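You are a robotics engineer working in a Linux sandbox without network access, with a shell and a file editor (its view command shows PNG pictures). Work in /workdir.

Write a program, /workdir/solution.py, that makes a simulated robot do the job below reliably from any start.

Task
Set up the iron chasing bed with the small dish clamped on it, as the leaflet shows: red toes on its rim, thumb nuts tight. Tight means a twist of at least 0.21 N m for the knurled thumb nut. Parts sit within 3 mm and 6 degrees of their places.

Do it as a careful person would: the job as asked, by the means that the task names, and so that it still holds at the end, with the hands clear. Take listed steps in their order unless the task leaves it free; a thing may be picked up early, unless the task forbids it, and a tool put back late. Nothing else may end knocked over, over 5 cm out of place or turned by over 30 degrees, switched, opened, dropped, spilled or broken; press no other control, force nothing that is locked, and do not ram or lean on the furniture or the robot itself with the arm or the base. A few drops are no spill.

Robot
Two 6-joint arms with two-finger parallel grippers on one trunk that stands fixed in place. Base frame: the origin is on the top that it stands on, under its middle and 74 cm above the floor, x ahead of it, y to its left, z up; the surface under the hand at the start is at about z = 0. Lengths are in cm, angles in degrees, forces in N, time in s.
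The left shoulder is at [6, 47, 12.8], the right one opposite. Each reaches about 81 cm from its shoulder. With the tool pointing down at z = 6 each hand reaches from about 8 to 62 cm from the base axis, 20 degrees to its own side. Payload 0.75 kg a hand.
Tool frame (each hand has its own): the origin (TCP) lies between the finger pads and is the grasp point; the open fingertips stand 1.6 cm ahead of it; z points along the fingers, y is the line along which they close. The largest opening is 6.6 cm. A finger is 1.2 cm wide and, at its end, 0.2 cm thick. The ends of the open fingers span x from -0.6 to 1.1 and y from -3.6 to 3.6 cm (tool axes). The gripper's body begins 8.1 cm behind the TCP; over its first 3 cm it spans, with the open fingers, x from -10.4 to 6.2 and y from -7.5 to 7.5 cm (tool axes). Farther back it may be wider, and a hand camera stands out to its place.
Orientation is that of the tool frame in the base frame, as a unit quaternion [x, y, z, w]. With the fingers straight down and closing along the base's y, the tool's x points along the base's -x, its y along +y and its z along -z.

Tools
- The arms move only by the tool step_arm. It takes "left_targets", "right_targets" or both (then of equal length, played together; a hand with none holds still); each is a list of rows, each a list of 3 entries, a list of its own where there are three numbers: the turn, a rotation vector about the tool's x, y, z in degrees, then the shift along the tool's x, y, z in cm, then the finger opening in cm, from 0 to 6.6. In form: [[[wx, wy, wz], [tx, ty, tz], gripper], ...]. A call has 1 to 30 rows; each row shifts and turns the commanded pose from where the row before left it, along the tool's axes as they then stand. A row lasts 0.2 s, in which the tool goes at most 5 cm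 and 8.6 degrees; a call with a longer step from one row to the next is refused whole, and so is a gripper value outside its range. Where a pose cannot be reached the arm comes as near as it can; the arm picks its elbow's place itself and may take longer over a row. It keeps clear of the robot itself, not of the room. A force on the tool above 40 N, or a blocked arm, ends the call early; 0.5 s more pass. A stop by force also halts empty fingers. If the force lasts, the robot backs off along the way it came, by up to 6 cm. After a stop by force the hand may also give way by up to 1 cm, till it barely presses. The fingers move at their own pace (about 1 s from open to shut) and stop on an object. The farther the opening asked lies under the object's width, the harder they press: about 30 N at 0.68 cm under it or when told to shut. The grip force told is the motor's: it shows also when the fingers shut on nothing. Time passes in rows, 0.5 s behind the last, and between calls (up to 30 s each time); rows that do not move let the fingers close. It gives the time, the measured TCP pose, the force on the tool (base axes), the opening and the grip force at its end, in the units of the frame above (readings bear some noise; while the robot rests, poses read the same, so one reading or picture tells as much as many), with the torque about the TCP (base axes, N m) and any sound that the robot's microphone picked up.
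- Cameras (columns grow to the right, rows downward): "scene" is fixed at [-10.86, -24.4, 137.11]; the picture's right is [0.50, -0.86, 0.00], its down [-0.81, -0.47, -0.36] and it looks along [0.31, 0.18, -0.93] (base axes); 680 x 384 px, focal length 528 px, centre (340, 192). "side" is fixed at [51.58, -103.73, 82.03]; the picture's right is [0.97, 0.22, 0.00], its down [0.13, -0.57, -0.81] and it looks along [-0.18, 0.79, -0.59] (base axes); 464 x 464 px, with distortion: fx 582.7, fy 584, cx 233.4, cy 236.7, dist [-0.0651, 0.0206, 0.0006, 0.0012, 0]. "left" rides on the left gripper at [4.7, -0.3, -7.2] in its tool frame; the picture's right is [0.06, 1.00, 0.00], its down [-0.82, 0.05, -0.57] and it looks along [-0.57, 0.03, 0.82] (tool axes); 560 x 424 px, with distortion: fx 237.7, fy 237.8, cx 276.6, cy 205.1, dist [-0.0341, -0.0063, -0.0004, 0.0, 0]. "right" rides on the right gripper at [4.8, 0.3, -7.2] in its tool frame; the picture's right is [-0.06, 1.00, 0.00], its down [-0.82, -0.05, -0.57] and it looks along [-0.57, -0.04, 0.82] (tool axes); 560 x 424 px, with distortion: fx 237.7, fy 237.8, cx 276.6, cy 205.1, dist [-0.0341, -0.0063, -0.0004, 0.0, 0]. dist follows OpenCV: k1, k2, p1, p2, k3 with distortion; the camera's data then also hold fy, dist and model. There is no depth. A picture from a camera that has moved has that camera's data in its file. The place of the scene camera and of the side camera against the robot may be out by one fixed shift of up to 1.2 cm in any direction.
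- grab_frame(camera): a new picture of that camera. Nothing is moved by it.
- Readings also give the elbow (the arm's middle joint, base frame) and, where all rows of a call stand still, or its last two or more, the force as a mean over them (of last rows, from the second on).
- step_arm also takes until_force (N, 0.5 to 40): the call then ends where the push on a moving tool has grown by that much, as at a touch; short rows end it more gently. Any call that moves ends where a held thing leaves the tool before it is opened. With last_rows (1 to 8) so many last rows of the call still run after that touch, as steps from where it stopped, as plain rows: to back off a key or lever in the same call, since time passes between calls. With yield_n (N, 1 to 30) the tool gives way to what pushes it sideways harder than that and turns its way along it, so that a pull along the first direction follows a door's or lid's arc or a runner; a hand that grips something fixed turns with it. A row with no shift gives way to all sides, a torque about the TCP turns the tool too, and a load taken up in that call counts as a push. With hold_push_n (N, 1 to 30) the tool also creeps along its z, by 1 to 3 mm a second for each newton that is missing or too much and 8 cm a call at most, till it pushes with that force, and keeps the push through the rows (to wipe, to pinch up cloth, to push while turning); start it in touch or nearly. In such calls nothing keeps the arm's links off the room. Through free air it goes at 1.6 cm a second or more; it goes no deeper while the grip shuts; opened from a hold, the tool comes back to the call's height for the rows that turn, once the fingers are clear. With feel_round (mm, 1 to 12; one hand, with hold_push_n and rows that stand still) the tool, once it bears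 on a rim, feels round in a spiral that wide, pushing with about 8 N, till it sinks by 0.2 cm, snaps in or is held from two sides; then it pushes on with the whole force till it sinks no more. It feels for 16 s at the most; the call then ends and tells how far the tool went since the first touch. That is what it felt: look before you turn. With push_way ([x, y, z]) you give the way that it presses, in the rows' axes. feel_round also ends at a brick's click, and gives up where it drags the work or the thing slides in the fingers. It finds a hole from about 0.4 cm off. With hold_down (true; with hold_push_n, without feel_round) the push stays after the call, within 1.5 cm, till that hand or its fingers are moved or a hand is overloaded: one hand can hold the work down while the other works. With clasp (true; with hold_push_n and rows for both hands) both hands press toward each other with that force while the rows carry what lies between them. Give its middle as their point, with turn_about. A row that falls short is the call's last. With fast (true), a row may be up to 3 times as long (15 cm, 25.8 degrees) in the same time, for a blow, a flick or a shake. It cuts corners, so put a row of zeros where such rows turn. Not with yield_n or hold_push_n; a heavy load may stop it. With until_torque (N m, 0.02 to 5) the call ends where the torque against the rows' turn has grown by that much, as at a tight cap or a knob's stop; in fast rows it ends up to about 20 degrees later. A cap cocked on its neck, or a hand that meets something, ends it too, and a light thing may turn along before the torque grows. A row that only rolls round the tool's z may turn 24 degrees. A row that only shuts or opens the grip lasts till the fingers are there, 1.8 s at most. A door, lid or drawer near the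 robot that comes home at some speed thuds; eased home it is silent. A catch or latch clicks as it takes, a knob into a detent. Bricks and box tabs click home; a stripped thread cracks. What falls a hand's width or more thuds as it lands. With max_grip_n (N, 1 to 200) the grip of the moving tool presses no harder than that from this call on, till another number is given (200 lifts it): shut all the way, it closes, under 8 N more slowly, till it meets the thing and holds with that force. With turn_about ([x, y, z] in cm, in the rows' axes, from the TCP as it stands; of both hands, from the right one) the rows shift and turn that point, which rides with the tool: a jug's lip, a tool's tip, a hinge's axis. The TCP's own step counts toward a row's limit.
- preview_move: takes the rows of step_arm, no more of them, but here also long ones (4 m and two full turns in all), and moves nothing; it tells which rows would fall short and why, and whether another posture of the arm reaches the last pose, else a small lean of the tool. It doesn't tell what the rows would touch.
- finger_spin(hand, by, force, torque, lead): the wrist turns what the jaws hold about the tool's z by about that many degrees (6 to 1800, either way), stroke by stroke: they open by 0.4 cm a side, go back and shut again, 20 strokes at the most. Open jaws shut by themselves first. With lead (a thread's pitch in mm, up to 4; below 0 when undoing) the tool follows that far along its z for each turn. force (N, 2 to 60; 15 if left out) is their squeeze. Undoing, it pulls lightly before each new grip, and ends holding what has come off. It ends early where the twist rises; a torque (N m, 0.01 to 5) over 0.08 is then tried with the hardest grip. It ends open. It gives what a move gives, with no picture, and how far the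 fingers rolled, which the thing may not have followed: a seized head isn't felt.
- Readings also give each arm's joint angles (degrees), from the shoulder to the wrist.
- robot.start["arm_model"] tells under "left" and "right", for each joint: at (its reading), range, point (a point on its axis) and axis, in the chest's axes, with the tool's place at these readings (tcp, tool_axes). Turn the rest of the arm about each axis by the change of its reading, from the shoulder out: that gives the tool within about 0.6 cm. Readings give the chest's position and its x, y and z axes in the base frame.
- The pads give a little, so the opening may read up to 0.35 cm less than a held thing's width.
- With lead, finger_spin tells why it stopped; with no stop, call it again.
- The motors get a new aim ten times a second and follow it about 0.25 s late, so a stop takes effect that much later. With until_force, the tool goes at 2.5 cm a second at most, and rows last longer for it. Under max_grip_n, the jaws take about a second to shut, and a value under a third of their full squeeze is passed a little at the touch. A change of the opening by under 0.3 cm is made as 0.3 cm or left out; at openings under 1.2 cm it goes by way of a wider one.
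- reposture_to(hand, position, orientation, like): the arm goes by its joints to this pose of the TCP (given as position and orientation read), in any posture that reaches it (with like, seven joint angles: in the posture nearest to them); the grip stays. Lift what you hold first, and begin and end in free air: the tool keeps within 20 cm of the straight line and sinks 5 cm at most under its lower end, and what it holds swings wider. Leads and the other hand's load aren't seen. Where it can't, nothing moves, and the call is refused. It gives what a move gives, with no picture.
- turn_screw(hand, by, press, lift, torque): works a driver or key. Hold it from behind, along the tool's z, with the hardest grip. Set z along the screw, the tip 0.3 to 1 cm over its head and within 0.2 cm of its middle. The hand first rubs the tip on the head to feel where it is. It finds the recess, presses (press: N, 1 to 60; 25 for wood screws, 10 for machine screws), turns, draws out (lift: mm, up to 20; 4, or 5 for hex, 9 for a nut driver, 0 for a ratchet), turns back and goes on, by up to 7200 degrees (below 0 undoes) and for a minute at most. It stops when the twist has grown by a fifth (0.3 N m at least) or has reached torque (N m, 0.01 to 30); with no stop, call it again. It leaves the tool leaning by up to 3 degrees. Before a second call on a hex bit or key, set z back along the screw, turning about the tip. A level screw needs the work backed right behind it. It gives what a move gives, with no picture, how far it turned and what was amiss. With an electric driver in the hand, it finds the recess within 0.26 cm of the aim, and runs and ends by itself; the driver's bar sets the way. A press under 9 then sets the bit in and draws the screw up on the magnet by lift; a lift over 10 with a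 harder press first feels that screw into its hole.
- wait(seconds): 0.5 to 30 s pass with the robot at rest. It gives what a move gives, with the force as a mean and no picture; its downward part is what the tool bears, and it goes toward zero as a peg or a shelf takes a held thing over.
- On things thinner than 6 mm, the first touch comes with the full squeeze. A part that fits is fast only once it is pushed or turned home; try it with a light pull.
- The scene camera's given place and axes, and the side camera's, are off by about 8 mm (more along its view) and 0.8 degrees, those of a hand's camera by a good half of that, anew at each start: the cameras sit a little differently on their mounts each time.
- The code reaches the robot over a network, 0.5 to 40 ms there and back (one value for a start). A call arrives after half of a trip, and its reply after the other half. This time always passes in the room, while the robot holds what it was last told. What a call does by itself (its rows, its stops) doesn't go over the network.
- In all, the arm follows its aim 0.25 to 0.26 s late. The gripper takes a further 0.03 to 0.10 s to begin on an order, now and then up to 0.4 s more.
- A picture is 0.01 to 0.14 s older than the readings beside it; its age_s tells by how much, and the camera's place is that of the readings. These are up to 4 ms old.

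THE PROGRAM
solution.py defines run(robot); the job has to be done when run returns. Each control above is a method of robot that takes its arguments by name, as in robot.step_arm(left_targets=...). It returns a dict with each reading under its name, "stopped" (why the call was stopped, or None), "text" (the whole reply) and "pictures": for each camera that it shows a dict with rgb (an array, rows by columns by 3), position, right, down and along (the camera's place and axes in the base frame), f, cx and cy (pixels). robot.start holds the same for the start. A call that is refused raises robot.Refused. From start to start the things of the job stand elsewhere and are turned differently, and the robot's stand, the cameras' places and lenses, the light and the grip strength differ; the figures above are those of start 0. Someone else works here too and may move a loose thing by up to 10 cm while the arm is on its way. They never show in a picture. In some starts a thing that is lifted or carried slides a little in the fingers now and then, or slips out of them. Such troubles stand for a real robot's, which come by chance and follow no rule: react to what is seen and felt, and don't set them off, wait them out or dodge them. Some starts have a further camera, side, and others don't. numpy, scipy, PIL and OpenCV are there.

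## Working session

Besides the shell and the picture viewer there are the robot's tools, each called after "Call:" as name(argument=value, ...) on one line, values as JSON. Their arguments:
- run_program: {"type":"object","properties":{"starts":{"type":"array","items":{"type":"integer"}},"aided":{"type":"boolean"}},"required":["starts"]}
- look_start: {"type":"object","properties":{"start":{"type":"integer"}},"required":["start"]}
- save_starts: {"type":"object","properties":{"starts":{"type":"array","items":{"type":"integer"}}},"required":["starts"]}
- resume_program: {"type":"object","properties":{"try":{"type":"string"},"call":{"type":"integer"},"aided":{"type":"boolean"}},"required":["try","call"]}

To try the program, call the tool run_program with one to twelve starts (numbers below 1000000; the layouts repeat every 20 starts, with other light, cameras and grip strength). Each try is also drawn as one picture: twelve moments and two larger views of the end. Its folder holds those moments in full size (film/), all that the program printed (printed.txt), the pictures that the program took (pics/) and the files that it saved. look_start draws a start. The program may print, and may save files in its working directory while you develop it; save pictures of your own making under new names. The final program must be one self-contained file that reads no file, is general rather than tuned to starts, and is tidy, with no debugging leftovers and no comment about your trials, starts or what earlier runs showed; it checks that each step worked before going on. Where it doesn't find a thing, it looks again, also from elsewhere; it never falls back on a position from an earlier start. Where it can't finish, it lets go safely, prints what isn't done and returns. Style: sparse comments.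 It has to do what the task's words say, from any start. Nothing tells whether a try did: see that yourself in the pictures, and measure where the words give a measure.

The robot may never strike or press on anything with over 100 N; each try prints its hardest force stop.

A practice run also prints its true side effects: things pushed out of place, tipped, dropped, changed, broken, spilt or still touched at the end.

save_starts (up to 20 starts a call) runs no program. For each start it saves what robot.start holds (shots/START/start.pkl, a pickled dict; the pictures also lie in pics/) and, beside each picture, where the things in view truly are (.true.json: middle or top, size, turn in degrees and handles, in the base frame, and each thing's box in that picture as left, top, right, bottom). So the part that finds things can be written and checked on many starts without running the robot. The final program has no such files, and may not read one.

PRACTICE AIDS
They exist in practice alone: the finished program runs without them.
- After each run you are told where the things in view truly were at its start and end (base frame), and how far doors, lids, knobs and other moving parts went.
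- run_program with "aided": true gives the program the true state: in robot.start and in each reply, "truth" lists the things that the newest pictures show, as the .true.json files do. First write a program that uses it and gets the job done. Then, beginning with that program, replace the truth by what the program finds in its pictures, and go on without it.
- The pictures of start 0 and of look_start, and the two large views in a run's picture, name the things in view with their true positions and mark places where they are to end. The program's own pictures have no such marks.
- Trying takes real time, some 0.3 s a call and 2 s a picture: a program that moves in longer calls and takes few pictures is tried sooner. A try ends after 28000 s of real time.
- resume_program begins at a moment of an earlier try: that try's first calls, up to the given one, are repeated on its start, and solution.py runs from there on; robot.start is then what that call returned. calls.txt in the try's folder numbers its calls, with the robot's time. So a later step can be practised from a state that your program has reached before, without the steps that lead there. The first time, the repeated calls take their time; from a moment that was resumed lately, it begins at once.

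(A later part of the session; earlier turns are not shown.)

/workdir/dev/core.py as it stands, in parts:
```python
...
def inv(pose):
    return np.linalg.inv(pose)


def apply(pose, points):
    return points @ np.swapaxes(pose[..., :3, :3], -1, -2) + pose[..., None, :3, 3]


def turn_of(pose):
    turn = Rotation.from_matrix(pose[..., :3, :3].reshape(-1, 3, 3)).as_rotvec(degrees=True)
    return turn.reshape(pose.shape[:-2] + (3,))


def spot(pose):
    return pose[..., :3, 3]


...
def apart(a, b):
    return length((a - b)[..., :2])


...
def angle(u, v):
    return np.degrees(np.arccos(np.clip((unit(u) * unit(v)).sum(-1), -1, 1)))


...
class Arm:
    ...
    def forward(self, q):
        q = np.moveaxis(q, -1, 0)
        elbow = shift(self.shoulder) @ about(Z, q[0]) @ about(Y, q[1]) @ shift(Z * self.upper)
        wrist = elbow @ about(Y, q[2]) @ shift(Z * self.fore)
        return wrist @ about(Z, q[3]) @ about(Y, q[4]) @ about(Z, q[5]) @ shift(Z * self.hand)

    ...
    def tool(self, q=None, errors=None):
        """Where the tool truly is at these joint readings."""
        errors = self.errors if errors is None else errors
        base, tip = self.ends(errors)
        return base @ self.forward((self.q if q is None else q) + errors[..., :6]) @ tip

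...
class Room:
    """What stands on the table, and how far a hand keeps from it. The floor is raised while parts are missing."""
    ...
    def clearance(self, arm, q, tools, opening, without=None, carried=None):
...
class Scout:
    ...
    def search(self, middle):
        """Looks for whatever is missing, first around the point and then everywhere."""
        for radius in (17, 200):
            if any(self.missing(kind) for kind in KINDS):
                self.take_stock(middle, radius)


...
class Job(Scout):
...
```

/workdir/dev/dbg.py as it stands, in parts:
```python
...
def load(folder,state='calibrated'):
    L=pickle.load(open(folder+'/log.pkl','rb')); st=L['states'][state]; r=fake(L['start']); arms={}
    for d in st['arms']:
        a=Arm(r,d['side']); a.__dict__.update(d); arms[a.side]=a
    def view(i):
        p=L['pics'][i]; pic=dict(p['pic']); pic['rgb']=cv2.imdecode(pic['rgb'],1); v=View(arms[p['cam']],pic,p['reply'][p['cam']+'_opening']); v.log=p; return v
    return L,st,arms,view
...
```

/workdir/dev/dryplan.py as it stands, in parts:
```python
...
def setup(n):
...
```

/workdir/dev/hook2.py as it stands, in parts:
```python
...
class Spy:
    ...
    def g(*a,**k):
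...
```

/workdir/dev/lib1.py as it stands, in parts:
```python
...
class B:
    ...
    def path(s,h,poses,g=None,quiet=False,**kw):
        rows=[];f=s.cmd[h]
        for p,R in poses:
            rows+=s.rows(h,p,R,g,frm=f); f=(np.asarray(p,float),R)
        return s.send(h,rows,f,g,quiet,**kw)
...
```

```bash
cd /workdir; awk '$1>=455 && $1<=484' runs/013_start206/printed.txt | cut -c1-200; echo; awk '$1>=611 && $1<=672' runs/013_start206/printed.txt | cut -c1-200; echo; sed -n '/== 2/,/== 3/p' runs/013_start200/printed.txt | cut -c1-220; cat dev/mont.py; ls runs/013_start206/pics | head -5
```

```text
  455 refit sh 0.50 d [ 0.05 -0.08 -0.19]
  464 pick held 2.69 F 21.6
  466 in_hand sh 0.63 d [ 0.29 -0.01 -0.04] [ 0.3 11.6  0. ] op 2.67 T[-0.07  0.09  0.  ] tilt 11/10
  466 refit sh 0.54 d [-0.05  0.08  0.02]
  467 slide miss [-0.69  0.58 -0.4 ] z 11.50
  468 slide miss [-0.21  0.17  0.07] z 11.37
  471 slide miss [ 0.   -0.05  0.06] z 11.36
  474 slide miss [-0.05  0.03 -0.01] z 11.29
  477 slide miss [-0.26  0.42  0.45] z 10.55
  480 refit sh 0.46 d [-0.03  0.05 -0.  ]
  480 misplacement 1 off [ 0.1   0.05 -0.22] turn 1.8 sh 0.15 seat-T[ 0.43 -1.25  0.4 ] tilt 0/61
  484 refit sh 0.47 d [-0.01  0.06  0.04]
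  484 misplacement 2 off [ 0.01 -0.04 -0.08] turn 0.2 sh 0.21 seat-T[ 0.43 -1.25  0.4 ] tilt 0/61

  611 lie_of thumb nut [16.64 -4.65  0.85] sh 0.60 T[ 0.15 -0.17 -0.05] tilt 5/0
  611 choose thumb nut left cost 0.0 final True open 4.4 tilt 0->0 from [16.64 -4.65  0.85] to [31.94 17.92  8.8 ] q [-47.  21.  90.  -5.  67.  -5.]
  613 refit sh 0.44 d [-0.06  0.03 -0.06]
  619 pick held 2.67 F 21.8
  621 in_hand sh 0.67 d [0.12 0.   0.07] [-0.1  0.9  0. ] op 2.67 T[-0.01  0.06  0.05] tilt 0/1
  621 refit sh 0.49 d [-0.05  0.1   0.02]
  622 slide miss [ 0.24 -0.26  0.41] z 11.52
  623 slide miss [ 0.09 -0.34  0.38] z 11.49
  624 slide miss [ 0.02 -0.38  0.35] z 11.45
  625 slide miss [-0.02 -0.43  0.3 ] z 11.41
  626 slide miss [-0.3  -0.59  0.26] z 11.36
  627 slide miss [-0.52 -0.58  0.12] z 11.23
  628 slide miss [-0.47 -0.57  0.08] z 11.19
  629 slide miss [ 0.14  0.04 -0.02] z 11.08
  631 slide miss [ 0.64  0.66 -0.21] z 9.70
  634 refit sh 0.52 d [-0.06  0.09 -0.02]
  634 misplacement 1 off [ 0.18 -0.17  0.11] turn 1.0 sh 0.13 seat-T[-1.36 -2.06  4.9 ] tilt 0/52
  638 refit sh 0.48 d [-0.05  0.11 -0.01]
  638 misplacement 2 off [ 0.16  0.06 -0.17] turn 2.6 sh 0.15 seat-T[-1.36 -2.06  4.9 ] tilt 0/52
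  647 take_stock missing [] cpu 93
  651 lie_of thumb nut [33.25 19.97  4.1 ] sh 0.62 T[-0.05 -0.01  0.2 ] tilt 54/52
  651 choose thumb nut left cost 7.9 final True open 4.4 tilt 44->10 from [33.25 19.97  4.1 ] to [31.94 17.92  8.8 ] q [-48.  28.  81.  -3.  80.   8.]
  653 refit sh 0.52 d [0.05 0.11 0.07]
  658 pick held 2.69 F 21.4
  660 in_hand sh 0.52 d [0.04 0.01 0.24] [-0.1  1.2  0.1] op 2.69 T[-0.05  0.08 -0.04] tilt 2/1
  660 refit sh 0.44 d [-0.03  0.13  0.03]
  661 slide miss [-0.06  0.04 -0.14] z 11.60
  663 slide miss [-0.06 -0.01 -0.03] z 11.71
  667 slide miss [-0.02 -0.01  0.32] z 10.87
  670 refit sh 0.53 d [-0.04  0.08  0.02]
  670 misplacement 1 off [ 0.01 -0.01  0.1 ] turn 1.6 sh 0.67 seat-T[ 0.03 -0.05  0.  ] tilt 0/0
  672 refit sh 0.54 d [-0.05  0.05  0.01]

== 2 call 126 cpu 21
  131 lie_of pillar [17.41 -3.14  0.93] sh 0.65 T[0.01 0.02 0.03] tilt 90/90
  131 choose pillar left cost 27.7 final False open 3.6 tilt 37->53 from [17.41 -3.14  0.93] to [16.5  6.   1.8] q [-93.  25. 123. 100.  36.  38.]
  133 refit sh 0.73 d [-0.19 -0.01 -0.08]
  142 pick held 1.79 F 33.2
  144 in_hand sh 0.67 d [ 0.06 -0.   -0.05] [ 0.1 -1.3  0.1] op 1.79 T[ 0.17 -0.19 -0.  ] tilt 1/179
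the pillar sits askew in the fingers
  154 lie_of pillar [17.36 -3.18  0.87] sh 0.54 T[-0.04 -0.02 -0.03] tilt 83/90
  154 choose pillar left cost 18.3 final False open 3.6 tilt 38->45 from [17.36 -3.18  0.87] to [16.5  6.   1.8] q [-54.  32. 104. -62.  53. -61.]
  157 refit sh 0.50 d [-0.1   0.02 -0.13]
  162 pick held 1.79 F 32.6
  165 in_hand sh 0.64 d [ 0.01 -0.   -0.1 ] [ 0.1 -7.5  0.2] op 1.79 T[-0.02 -0.15 -0.07] tilt 7/173
the pillar sits askew in the fingers
  176 lie_of pillar [17.39 -3.07  1.  ] sh 0.50 T[-0.01 -0.01  0.1 ] tilt 81/90
  176 choose pillar left cost 18.0 final False open 3.6 tilt 36->45 from [17.39 -3.07  1.  ] to [16.5  6.   1.8] q [-54.  32. 104. -62.  53. -61.]
  178 refit sh 0.49 d [-0.01 -0.01 -0.18]
  184 pick held 1.79 F 32.6
  187 in_hand sh 0.63 d [-0.06 -0.   -0.  ] [ 0.  -8.3  0. ] op 1.79 T[-0.08 -0.12 -0.02] tilt 8/172
the pillar sits askew in the fingers
  198 lie_of pillar [17.43 -3.05  0.93] sh 0.47 T[0.03 0.01 0.03] tilt 89/90
  198 choose pillar left cost 26.7 final False open 3.6 tilt 39->53 from [17.43 -3.05  0.93] to [16.5  6.   1.8] q [-93.  25. 123. 100.  36.  38.]
  201 refit sh 0.70 d [-0.26 -0.02 -0.09]
  207 pick held 1.79 F 33.1
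  209 in_hand sh 0.67 d [ 0.11  0.   -0.09] [-0.1  0.2 -0.1] op 1.79 T[ 0.12 -0.18  0.01] tilt 0/179
  220 lie_of pillar [16.32  6.01  1.77] sh 0.57 T[-0.01 -0.02 -0.03] tilt 1/180
  220 choose pillar left cost 0.2 final True open 3.6 tilt 6->6 from [16.32  6.01  1.77] to [44.35  2.96  4.6 ] q [-49.  61.  32.  -0.  80. -23.]
  222 refit sh 0.67 d [ 0.09 -0.02  0.03]
  226 pick held 1.9 F 33.0
  228 in_hand sh 0.67 d [0.03 0.   0.03] [ 0.  -0.4 -0. ] op 1.9 T[ 0.12 -0.01 -0.05] tilt 1/179
  228 refit sh 0.49 d [ 0.14 -0.01  0.03]
  229 slide miss [ 0.03 -0.14  0.42] z 12.32
  230 slide miss [-0.05 -0.09 -0.06] z 11.83
  232 slide miss [-0.04  0.02 -0.82] z 11.08
  233 slide miss [-0.   -0.04 -0.11] z 11.79
  234 slide miss [0.03 0.01 0.13] z 10.83
  235 slide miss [-0.03  0.07 -0.46] z 9.03
  236 slide miss [-0.02  0.11 -0.25] z 8.04
  237 slide miss [-0.03  0.04  0.15] z 7.25
  238 slide miss [-0.01  0.06  0.28] z 5.83
  241 refit sh 0.54 d [ 0.09  0.06 -0.01]
  241 misplacement 1 off [ 0.11 -0.11 -0.13] turn 0.7 sh 0.51 seat-T[-0.1 -0.  -0. ] tilt 0/180
== 3 call 241 cpu 38
import sys,pickle,numpy as np,cv2
def mont(ims,out,cols=3,labels=None,s=1):
    h,w=max(i.shape[0] for i in ims),max(i.shape[1] for i in ims)
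    rows=(len(ims)+cols-1)//cols
    W=np.zeros((rows*h,cols*w,3),np.uint8)
    for j,i in enumerate(ims):
        i=np.ascontiguousarray(i).copy()
        if i.ndim==2: i=np.dstack([i]*3)
        if labels: cv2.putText(i,str(labels[j]),(4,14),0,0.5,(0,255,255),1)
        W[(j//cols)*h:(j//cols)*h+i.shape[0],(j%cols)*w:(j%cols)*w+i.shape[1]]=i
    if s!=1: W=cv2.resize(W,None,fx=s,fy=s,interpolation=cv2.INTER_CUBIC if s>1 else cv2.INTER_AREA)
    cv2.imwrite(out,W[...,::-1])
000_left.json
000_left.png
000_right.json
000_right.png
000_scene.json
```

```bash
cd /workdir; cat > dev/prev.py <<'E'


import pickle
def run(robot):
    job=Job(robot); rng=np.random.default_rng(1); out=[]
    for arm in job.arms:
      sg=1 if arm is job.right else -1
      for k in range(150):
        while True:
            q=np.array([sg*rng.uniform(-30,100),rng.uniform(-35,60),rng.uniform(60,152),rng.uniform(-90,90),rng.uniform(25,120),rng.uniform(-168,168)])
            T=arm.forward(q)
            if 1<T[2,3]<25 and angle(T[:3,2],-Z)<60: break
        qs=arm.q+np.linspace(0,1,31)[:,None]*(q-arm.q); P=arm.forward(qs); P[0]=arm.reading
        steps=inv(P[:-1])@P[1:]
        rows=[[turn_of(s).tolist(),spot(s).tolist(),6.6] for s in steps]
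        try: r=robot.preview_move(**{arm.side+'_targets':rows})
        except robot.Refused as e: print('refused',e); continue
        out.append((arm.side,qs,r['text'],{k:v for k,v in r.items() if k not in('pictures','text')}))
        if k<6: print(q.round(),r['text'][:600],list(r))
    pickle.dump(out,open('prev.pkl','wb'))
E
cat dev/core.py dev/prev.py > solution.py
```

```text
(no output)
```

Call:
run_program(starts=[2], aided=true)

```text
start 2: the program ran to its end; ended at 6 s after 300 calls; force stops 0; side effects: none; picture: runs/014_start2/film.png
truly, at the start (base frame, cm): iron chasing bed middle [31.0, 2.5, 4.7], turned -90.0 degrees; round steel stake middle [42.6, -36.5, 1.5], turned 67.0 degrees; wooden backing ring middle [39.5, -18.0, 1.8], turned -90.0 degrees; small scribed dish middle [27.3, 32.2, 2.0], turned -100.0 degrees; clamp pillar middle [14.4, 11.7, 1.8], turned 155.0 degrees; red-toed clamp finger middle [27.4, -20.0, 1.5], turned 163.0 degrees; clamp pillar middle [12.5, -1.6, 0.9], turned 94.0 degrees; red-toed clamp finger middle [46.9, -29.4, 0.9], turned -90.0 degrees; clamp pillar middle [14.6, 25.9, 1.8], turned 95.0 degrees; red-toed clamp finger middle [32.5, -29.0, 1.5], turned 88.0 degrees; knurled thumb nut middle [19.7, -22.6, 1.9], turned 105.0 degrees; knurled thumb nut middle [18.1, -36.9, 1.3], turned 179.0 degrees; knurled thumb nut middle [12.8, -15.5, 0.9], turned 62.0 degrees; beige felt board middle [31.0, 2.5, 0.5], turned -90.0 degrees; leaflet middle [57.9, 4.0, 13.3], turned -90.0 degrees
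truly, at the end (base frame, cm): iron chasing bed middle [31.0, 2.5, 4.7], turned -90.0 degrees; round steel stake middle [42.6, -36.5, 1.5], turned 67.0 degrees; wooden backing ring middle [39.5, -18.0, 1.8], turned -90.0 degrees; small scribed dish middle [27.3, 32.2, 2.0], turned -100.0 degrees; clamp pillar middle [14.4, 11.7, 1.8], turned 155.0 degrees; red-toed clamp finger middle [27.4, -20.0, 1.5], turned 163.0 degrees; clamp pillar middle [12.5, -1.6, 0.9], turned 94.0 degrees; red-toed clamp finger middle [46.9, -29.4, 0.9], turned -90.0 degrees; clamp pillar middle [14.6, 25.9, 1.8], turned 95.0 degrees; red-toed clamp finger middle [32.5, -29.0, 1.5], turned 88.0 degrees; knurled thumb nut middle [19.7, -22.6, 1.9], turned 105.0 degrees; knurled thumb nut middle [18.1, -36.9, 1.3], turned 179.0 degrees; knurled thumb nut middle [12.8, -15.5, 0.9], turned 62.0 degrees; beige felt board middle [31.0, 2.5, 0.5], turned -90.0 degrees; leaflet middle [57.9, 4.0, 13.3], turned -90.0 degrees
[  4. -10. 129. -40.  71. 162.] every row is in reach ['stopped', 'text', 'every row is in reach', 'truth', 'pictures']
[-47. -10. 137.   2.  74.  85.] left hand would fall short: row 28, 29, 30 (row 28: the arm would meet the robot's body; short by 1.4 cm and 4.0 degrees; no clear posture reaches the last pose from here) ['stopped', 'text', 'left hand would fall short', 'truth', 'pictures']
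[-78. -29. 136. -60.  61. -62.] every row is in reach ['stopped', 'text', 'every row is in reach', 'truth', 'pictures']
[ 16.  25.  95.  41.  87. -23.] every row is in reach ['stopped', 'text', 'every row is in reach', 'truth', 'pictures']
[ -83.   25.  135.  -28.   77. -102.] left hand would fall short: row 30 (row 30: the arm would meet the robot's body; short by 1.0 cm and 2.0 degrees; no clear posture reaches the last pose from here; it does with the tool turned by [11.0, 10.0, 0.0] degrees about the base axes) ['stopped', 'text', 'left hand would fall short', 'truth', 'pictures']
[ -36.   40.   87.   48.   75. -118.] every row is in reach ['stopped', 'text', 'every row is in reach', 'truth', 'pictures']
[ 32.  -4. 115.  -3.  57.  62.] every row is in reach ['stopped', 'text', 'every row is in reach', 'truth', 'pictures']
[ 86.  47.  79. -57.  44. -74.] every row is in reach ['stopped', 'text', 'every row is in reach', 'truth', 'pictures']
[ 55.  14.  93. -18. 103.  78.] every row is in reach ['stopped', 'text', 'every row is in reach', 'truth', 'pictures']
[  6.  29.  82. -23.  61.  94.] every row is in reach ['stopped', 'text', 'every row is in reach', 'truth', 'pictures']
[ 92. -18. 148. -86.  40.  14.] every row is in reach ['stopped', 'text', 'every row is in reach', 'truth', 'pictures']
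[  4.  -6. 147.  -4.  90. 146.] right hand would fall short: row 25, 26, 27, 28, 29, 30 (row 25: the arm would meet the robot's body; short by 0.8 cm and 2.0 degrees; no clear posture reaches the last pose from here) ['stopped', 'text', 'right hand would fall short', 'truth', 'pictures']
```

```bash
cd /workdir; cat > /tmp/t2.py <<'E'
import sys,re; sys.path.insert(0,'/workdir/dev')
from dryplan import *
job=setup(2); room=Room(job.arms); room.floor=-9
D=pickle.load(open('/workdir/runs/014_start2/prev.pkl','rb'))
rows=[]
for side,qs,text,d in D:
    arm=getattr(job,side); m=re.search(r'\(row (\d+): ([^;]*);',text)
    T=arm.tool(qs); g=room.clearance(arm,qs,T,6.6)
    if m:
        k=int(m[1]); rows.append((side,qs[k],m[2],g[k],spot(T[k]),g[:k].min()))
    else: rows.append((side,qs[g.argmin()],'ok',g.min(),spot(T[g.argmin()]),0))
for r in sorted(rows,key=lambda r:-r[3]):
    if r[2]!='ok': print(r[0][0],r[1].round(),r[2][-14:],f'{r[3]:.1f}',r[4])
print(sum(r[2]=='ok' for r in rows)); print(np.sort([r[3] for r in rows if r[2]=='ok'])[:40])
E
OMP_NUM_THREADS=1 python3 /tmp/t2.py
```

```text
r [ 53.  17. 137.  53.  65.  88.] e robot's body 2.1 [  4.1 -25.4   2.8]
l [ -83.   25.  135.  -28.   77. -102.] e robot's body 1.0 [-2.1 36.9  2.1]
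l [-79.  -2. 133. -16.  77. -96.] e robot's body 0.9 [ 3.2 33.3  6.7]
r [  3.  11. 142.  44.  61. -17.] e robot's body 0.8 [ 17.8 -34.2   1.7]
l [-17. -18. 139.  15.  71.  18.] e robot's body -0.2 [19.5 47.7  7.6]
r [ 98.  -5. 146.  33.  40.  59.] e robot's body -0.3 [ -3.5 -30.7   1.4]
l [ -3.  -6. 145. -24.  54.  70.] e robot's body -0.3 [18.6 39.7  2. ]
r [  19.  -12.  146.  -50.   31. -110.] e robot's body -0.4 [ 30.  -47.2   5. ]
r [  18.  -13.  141.    6.   55. -147.] e robot's body -0.5 [ 20.4 -40.6   4.2]
l [  9. -21. 131. -13. 107. -81.] e robot's body -0.8 [11.9 43.7 15.7]
l [-47.  -8. 132.   2.  75.  76.] e robot's body -0.8 [15.9 37.   7.4]
r [ 41. -13. 147. -64.  57. -92.] e robot's body -1.7 [ 29.1 -47.    8.9]
r [ 28. -24. 147. -12.  46. 113.] e robot's body -1.8 [ 21.8 -41.8   4.7]
l [-70.  -8. 132. -21.  89.  17.] e robot's body -1.9 [ 3.1 34.7 10.7]
r [ 16.   6. 144. -55.  68.   9.] e robot's body -2.0 [ 22.7 -57.9   5.4]
r [ 44.  -3. 134. -14.  92. 162.] e robot's body -2.1 [ 15.2 -44.9   9.5]
r [   9.  -18.  141.   32.   80. -144.] e robot's body -2.1 [ 14.  -35.2   9.8]
r [ 12.  -1. 131.  -3.  92. 130.] e robot's body -2.2 [ 15.  -46.3   9.4]
r [ 18. -14. 148.  29.  34. 126.] e robot's body -2.6 [ 22.3 -35.9   2.9]
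l [-61. -10. 136.   0.  72. -80.] e robot's body -2.7 [12.4 35.5  6.4]
l [-78.  44.  72. -40.  68. 147.] e robot's body -3.2 [ 4.  -3.2  6.1]
l [-97.  -8. 133.  18. 101.  37.] e robot's body -3.2 [11.2 39.8 12.8]
r [87. 40. 67. 63. 57.  3.] e robot's body -3.4 [-5.8 10.2 16.6]
r [ -17.  -32.  146.  -43.  107. -109.] e robot's body -3.5 [  2.5 -59.6  16.3]
r [ 17. -15. 135.  18. 114. -27.] e robot's body -3.8 [  6.6 -40.9  16.3]
l [  25.  -24.  150.    8.   36. -166.] e robot's body -4.5 [21.8 56.   4.3]
r [  94.   40.   63.   18.   34. -122.] e robot's body -5.2 [-1.8 15.4 16. ]
l [-81.  24.  96. -51.  55. -61.] e robot's body -5.3 [ 0.1  2.5 10.6]
l [-87.  41.  61.  -4.  84.  94.] e robot's body -5.4 [ 6.8 -0.5 10.1]
r [ 93. -16. 134.  20.  92. 135.] e robot's body -5.4 [ -1.1 -38.6  11.8]
r [ 94.  23.  96. -18.  34.  67.] e robot's body -6.0 [5.8 0.5 8.7]
r [ 97.  26.  92. -57.  37.  64.] e robot's body -6.0 [ 9.7  4.6 12.3]
l [ 29.  -4. 146.  52.  62. 120.] e robot's body -9.8 [11.5 65.9  5.7]
267
[-16.9 -16.6 -15.6 -14.8 -13.8 -13.1 -12.9 -12.7 -12.2 -12.2 -11.9 -11.8 -11.7 -11.6 -11.3 -11.1 -10.4 -10.4 -10.3  -9.9  -9.7  -9.6  -9.3  -9.1  -9.1  -9.1  -9.   -8.7  -8.5  -8.4  -8.2
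  -8.1  -8.   -7.8  -6.9  -6.9  -6.8  -6.7  -6.6  -6.5]
```

```bash
cd /workdir; cat > dev/prev.py <<'E'


import pickle
def run(robot):
    job=Job(robot); rng=np.random.default_rng(1); out=[]; room=job.room; room.floor=0
    for arm in job.arms:
      sg=1 if arm is job.right else -1
      Q=rng.uniform([-30,-35,60,-110,20,-168],[110,60,154,110,121,168],(60000,6))*[sg,1,1,1,1,1]; T=arm.forward(Q)
      k=(1<T[:,2,3])&(T[:,2,3]<25)&(angle(T[:,:3,2],-Z)<60); Q,T=Q[k],T[k]
      g=room.clearance(arm,Q,T,6.6); fl=(apply(T,room.points)[...,2]-room.radii).min(1)
      n=0
      for q in Q[(g>-0.3)&((g<fl-0.01)&(g<4)|(apart(spot(T),arm.shoulder)<24))]:
        qs=arm.q+np.linspace(0,1,31)[:,None]*(q-arm.q); P=arm.forward(qs); P[0]=arm.reading
        if room.clearance(arm,qs,P,6.6).min()<-0.5: continue
        steps=inv(P[:-1])@P[1:]
        rows=[[turn_of(s).tolist(),spot(s).tolist(),6.6] for s in steps]
        try: r=robot.preview_move(**{arm.side+'_targets':rows})
        except robot.Refused as e: print('refused',e); continue
        out.append((arm.side,qs,r['text'],{})); n+=1
        if n>=900: break
    print(len(out)); pickle.dump(out,open('prev.pkl','wb'))
E
cat dev/core.py dev/prev.py > solution.py
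```

```text
(no output)
```

Call:
run_program(starts=[2], aided=true)

```text
start 2: the program ran to its end; ended at 35 s after 1800 calls; force stops 0; side effects: none; picture: runs/015_start2/film.png
truly, at the start (base frame, cm): iron chasing bed middle [31.0, 2.5, 4.7], turned -90.0 degrees; round steel stake middle [42.6, -36.5, 1.5], turned 67.0 degrees; wooden backing ring middle [39.5, -18.0, 1.8], turned -90.0 degrees; small scribed dish middle [27.3, 32.2, 2.0], turned -100.0 degrees; clamp pillar middle [14.4, 11.7, 1.8], turned 155.0 degrees; red-toed clamp finger middle [27.4, -20.0, 1.5], turned 163.0 degrees; clamp pillar middle [12.5, -1.6, 0.9], turned 94.0 degrees; red-toed clamp finger middle [46.9, -29.4, 0.9], turned -90.0 degrees; clamp pillar middle [14.6, 25.9, 1.8], turned 95.0 degrees; red-toed clamp finger middle [32.5, -29.0, 1.5], turned 88.0 degrees; knurled thumb nut middle [19.7, -22.6, 1.9], turned 105.0 degrees; knurled thumb nut middle [18.1, -36.9, 1.3], turned 179.0 degrees; knurled thumb nut middle [12.8, -15.5, 0.9], turned 62.0 degrees; beige felt board middle [31.0, 2.5, 0.5], turned -90.0 degrees; leaflet middle [57.9, 4.0, 13.3], turned -90.0 degrees
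truly, at the end (base frame, cm): iron chasing bed middle [31.0, 2.5, 4.7], turned -90.0 degrees; round steel stake middle [42.6, -36.5, 1.5], turned 67.0 degrees; wooden backing ring middle [39.5, -18.0, 1.8], turned -90.0 degrees; small scribed dish middle [27.3, 32.2, 2.0], turned -100.0 degrees; clamp pillar middle [14.4, 11.7, 1.8], turned 155.0 degrees; red-toed clamp finger middle [27.4, -20.0, 1.5], turned 163.0 degrees; clamp pillar middle [12.5, -1.6, 0.9], turned 94.0 degrees; red-toed clamp finger middle [46.9, -29.4, 0.9], turned -90.0 degrees; clamp pillar middle [14.6, 25.9, 1.8], turned 95.0 degrees; red-toed clamp finger middle [32.5, -29.0, 1.5], turned 88.0 degrees; knurled thumb nut middle [19.7, -22.6, 1.9], turned 105.0 degrees; knurled thumb nut middle [18.1, -36.9, 1.3], turned 179.0 degrees; knurled thumb nut middle [12.8, -15.5, 0.9], turned 62.0 degrees; beige felt board middle [31.0, 2.5, 0.5], turned -90.0 degrees; leaflet middle [57.9, 4.0, 13.3], turned -90.0 degrees
1800
```

```bash
cd /workdir; sed -i 's/014_start2/015_start2/' /tmp/t2.py; OMP_NUM_THREADS=1 python3 /tmp/t2.py | head -120
```

```text
r [ 18.  21. 121.  -6.  94.   9.] e robot's body 3.0 [ 18.8 -45.1   6.7]
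l [-10.   9. 126. -15.  84. -65.] e robot's body 2.9 [18.7 39.4  6.7]
r [ 86.   5. 134.  33.  81.   3.] e robot's body 2.4 [ -3.8 -34.2   7.4]
l [  2.   5. 129.  -6.  76. 103.] e robot's body 2.3 [20.1 45.3  5.1]
r [ 53.   4. 130.  14.  86. -58.] e robot's body 2.1 [  8.8 -35.1   7.6]
r [ 67.  13. 130.  21.  78.  71.] e robot's body 1.9 [  4.4 -32.7   4.4]
l [-45.  23. 125. -17.  88. -58.] e robot's body 1.7 [10.6 34.5  4.8]
r [ 10.  -1. 134.  15.  71. -92.] e robot's body 1.4 [ 19.1 -39.9   5.3]
l [-77.  22. 125.   9.  89. -17.] e robot's body 1.4 [11.5 36.8  5. ]
r [ 35.   3. 126.   2.  95. 152.] e robot's body 1.3 [ 14.5 -40.2   9.9]
r [ 35.  -6. 152. -81.  36. -47.] e robot's body 1.1 [ 29.9 -44.7   4. ]
r [-11.   1. 139.  38.  82. -17.] e robot's body 1.1 [ 17.9 -36.8   8.4]
r [ 76.   5. 128. -16.  99.  58.] e robot's body 1.1 [ 13.5 -39.4  11.2]
r [  5.  -8. 145.  22.  39. -99.] e robot's body 1.0 [ 24.  -40.8   1.9]
r [ 54.  24. 124.   8.  87.  91.] e robot's body 1.0 [ 10.7 -35.7   3.9]
r [ -3.   9. 151.  69.  65. -45.] e robot's body 1.0 [ 18.9 -30.8   4.7]
l [  2. -16. 151. -45.  32. -67.] e robot's body 0.9 [25.8 40.2  3.7]
r [ -8.  -8. 146.   9.  23. 136.] e robot's body 0.8 [ 28.2 -48.9   2. ]
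l [-21.   6. 145.  55.  60.  33.] e robot's body 0.8 [23.7 55.6  3.4]
r [ 25.   6. 139. -42.  70. -90.] e robot's body 0.7 [ 23.  -52.9   4.9]
r [ 75.  -1. 133.  26. 100. -71.] e robot's body 0.7 [ -0.4 -37.5  12.5]
r [ 40.  -6. 138. -10.  56. 125.] e robot's body 0.6 [ 20.4 -38.5   3.6]
l [-11. -11. 146. -31.  41. -37.] e robot's body 0.5 [22.3 36.9  2.9]
l [ -97.    3.  150.  -88.   53. -120.] e robot's body 0.5 [-12.2  29.    5.7]
r [ 81.  -3. 130.   8.  84.  97.] e robot's body 0.4 [  5.4 -34.4   8.3]
r [ 85.  -4. 132. -11.  80. -28.] e robot's body 0.4 [ 10.8 -35.    7.5]
r [103.  -4. 135. -11.  70. 110.] e robot's body 0.3 [  6.4 -32.7   5.2]
r [ 10. -20. 153.  -1.  24.  -7.] e robot's body -0.0 [ 25.2 -43.8   2.7]
r [  93.   27.  123.   13.   85. -159.] e robot's body -0.1 [  0.8 -34.    2.9]
r [ 71.  -4. 135.  26.  90. 158.] e robot's body -0.1 [  0.4 -35.8  10.2]
r [ 74.  -4. 146.  71.  42.  97.] e robot's body -0.1 [ -0.1 -22.6   5.3]
l [-49.  16. 128.   8.  86. 162.] e robot's body -0.2 [15.5 40.4  5.1]
l [-33.   2. 139.  27.  72. -90.] e robot's body -0.2 [19.7 48.3  4.6]
1767
[-0.4 -0.4 -0.4 -0.3 -0.3 -0.3 -0.3 -0.3 -0.3 -0.3 -0.3 -0.3 -0.3 -0.3 -0.3 -0.3 -0.3 -0.3 -0.3 -0.3 -0.3 -0.3 -0.3 -0.3 -0.3 -0.2 -0.2 -0.2 -0.2 -0.2 -0.2 -0.2 -0.2 -0.2 -0.2 -0.2 -0.2
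 -0.2 -0.2 -0.2]
```

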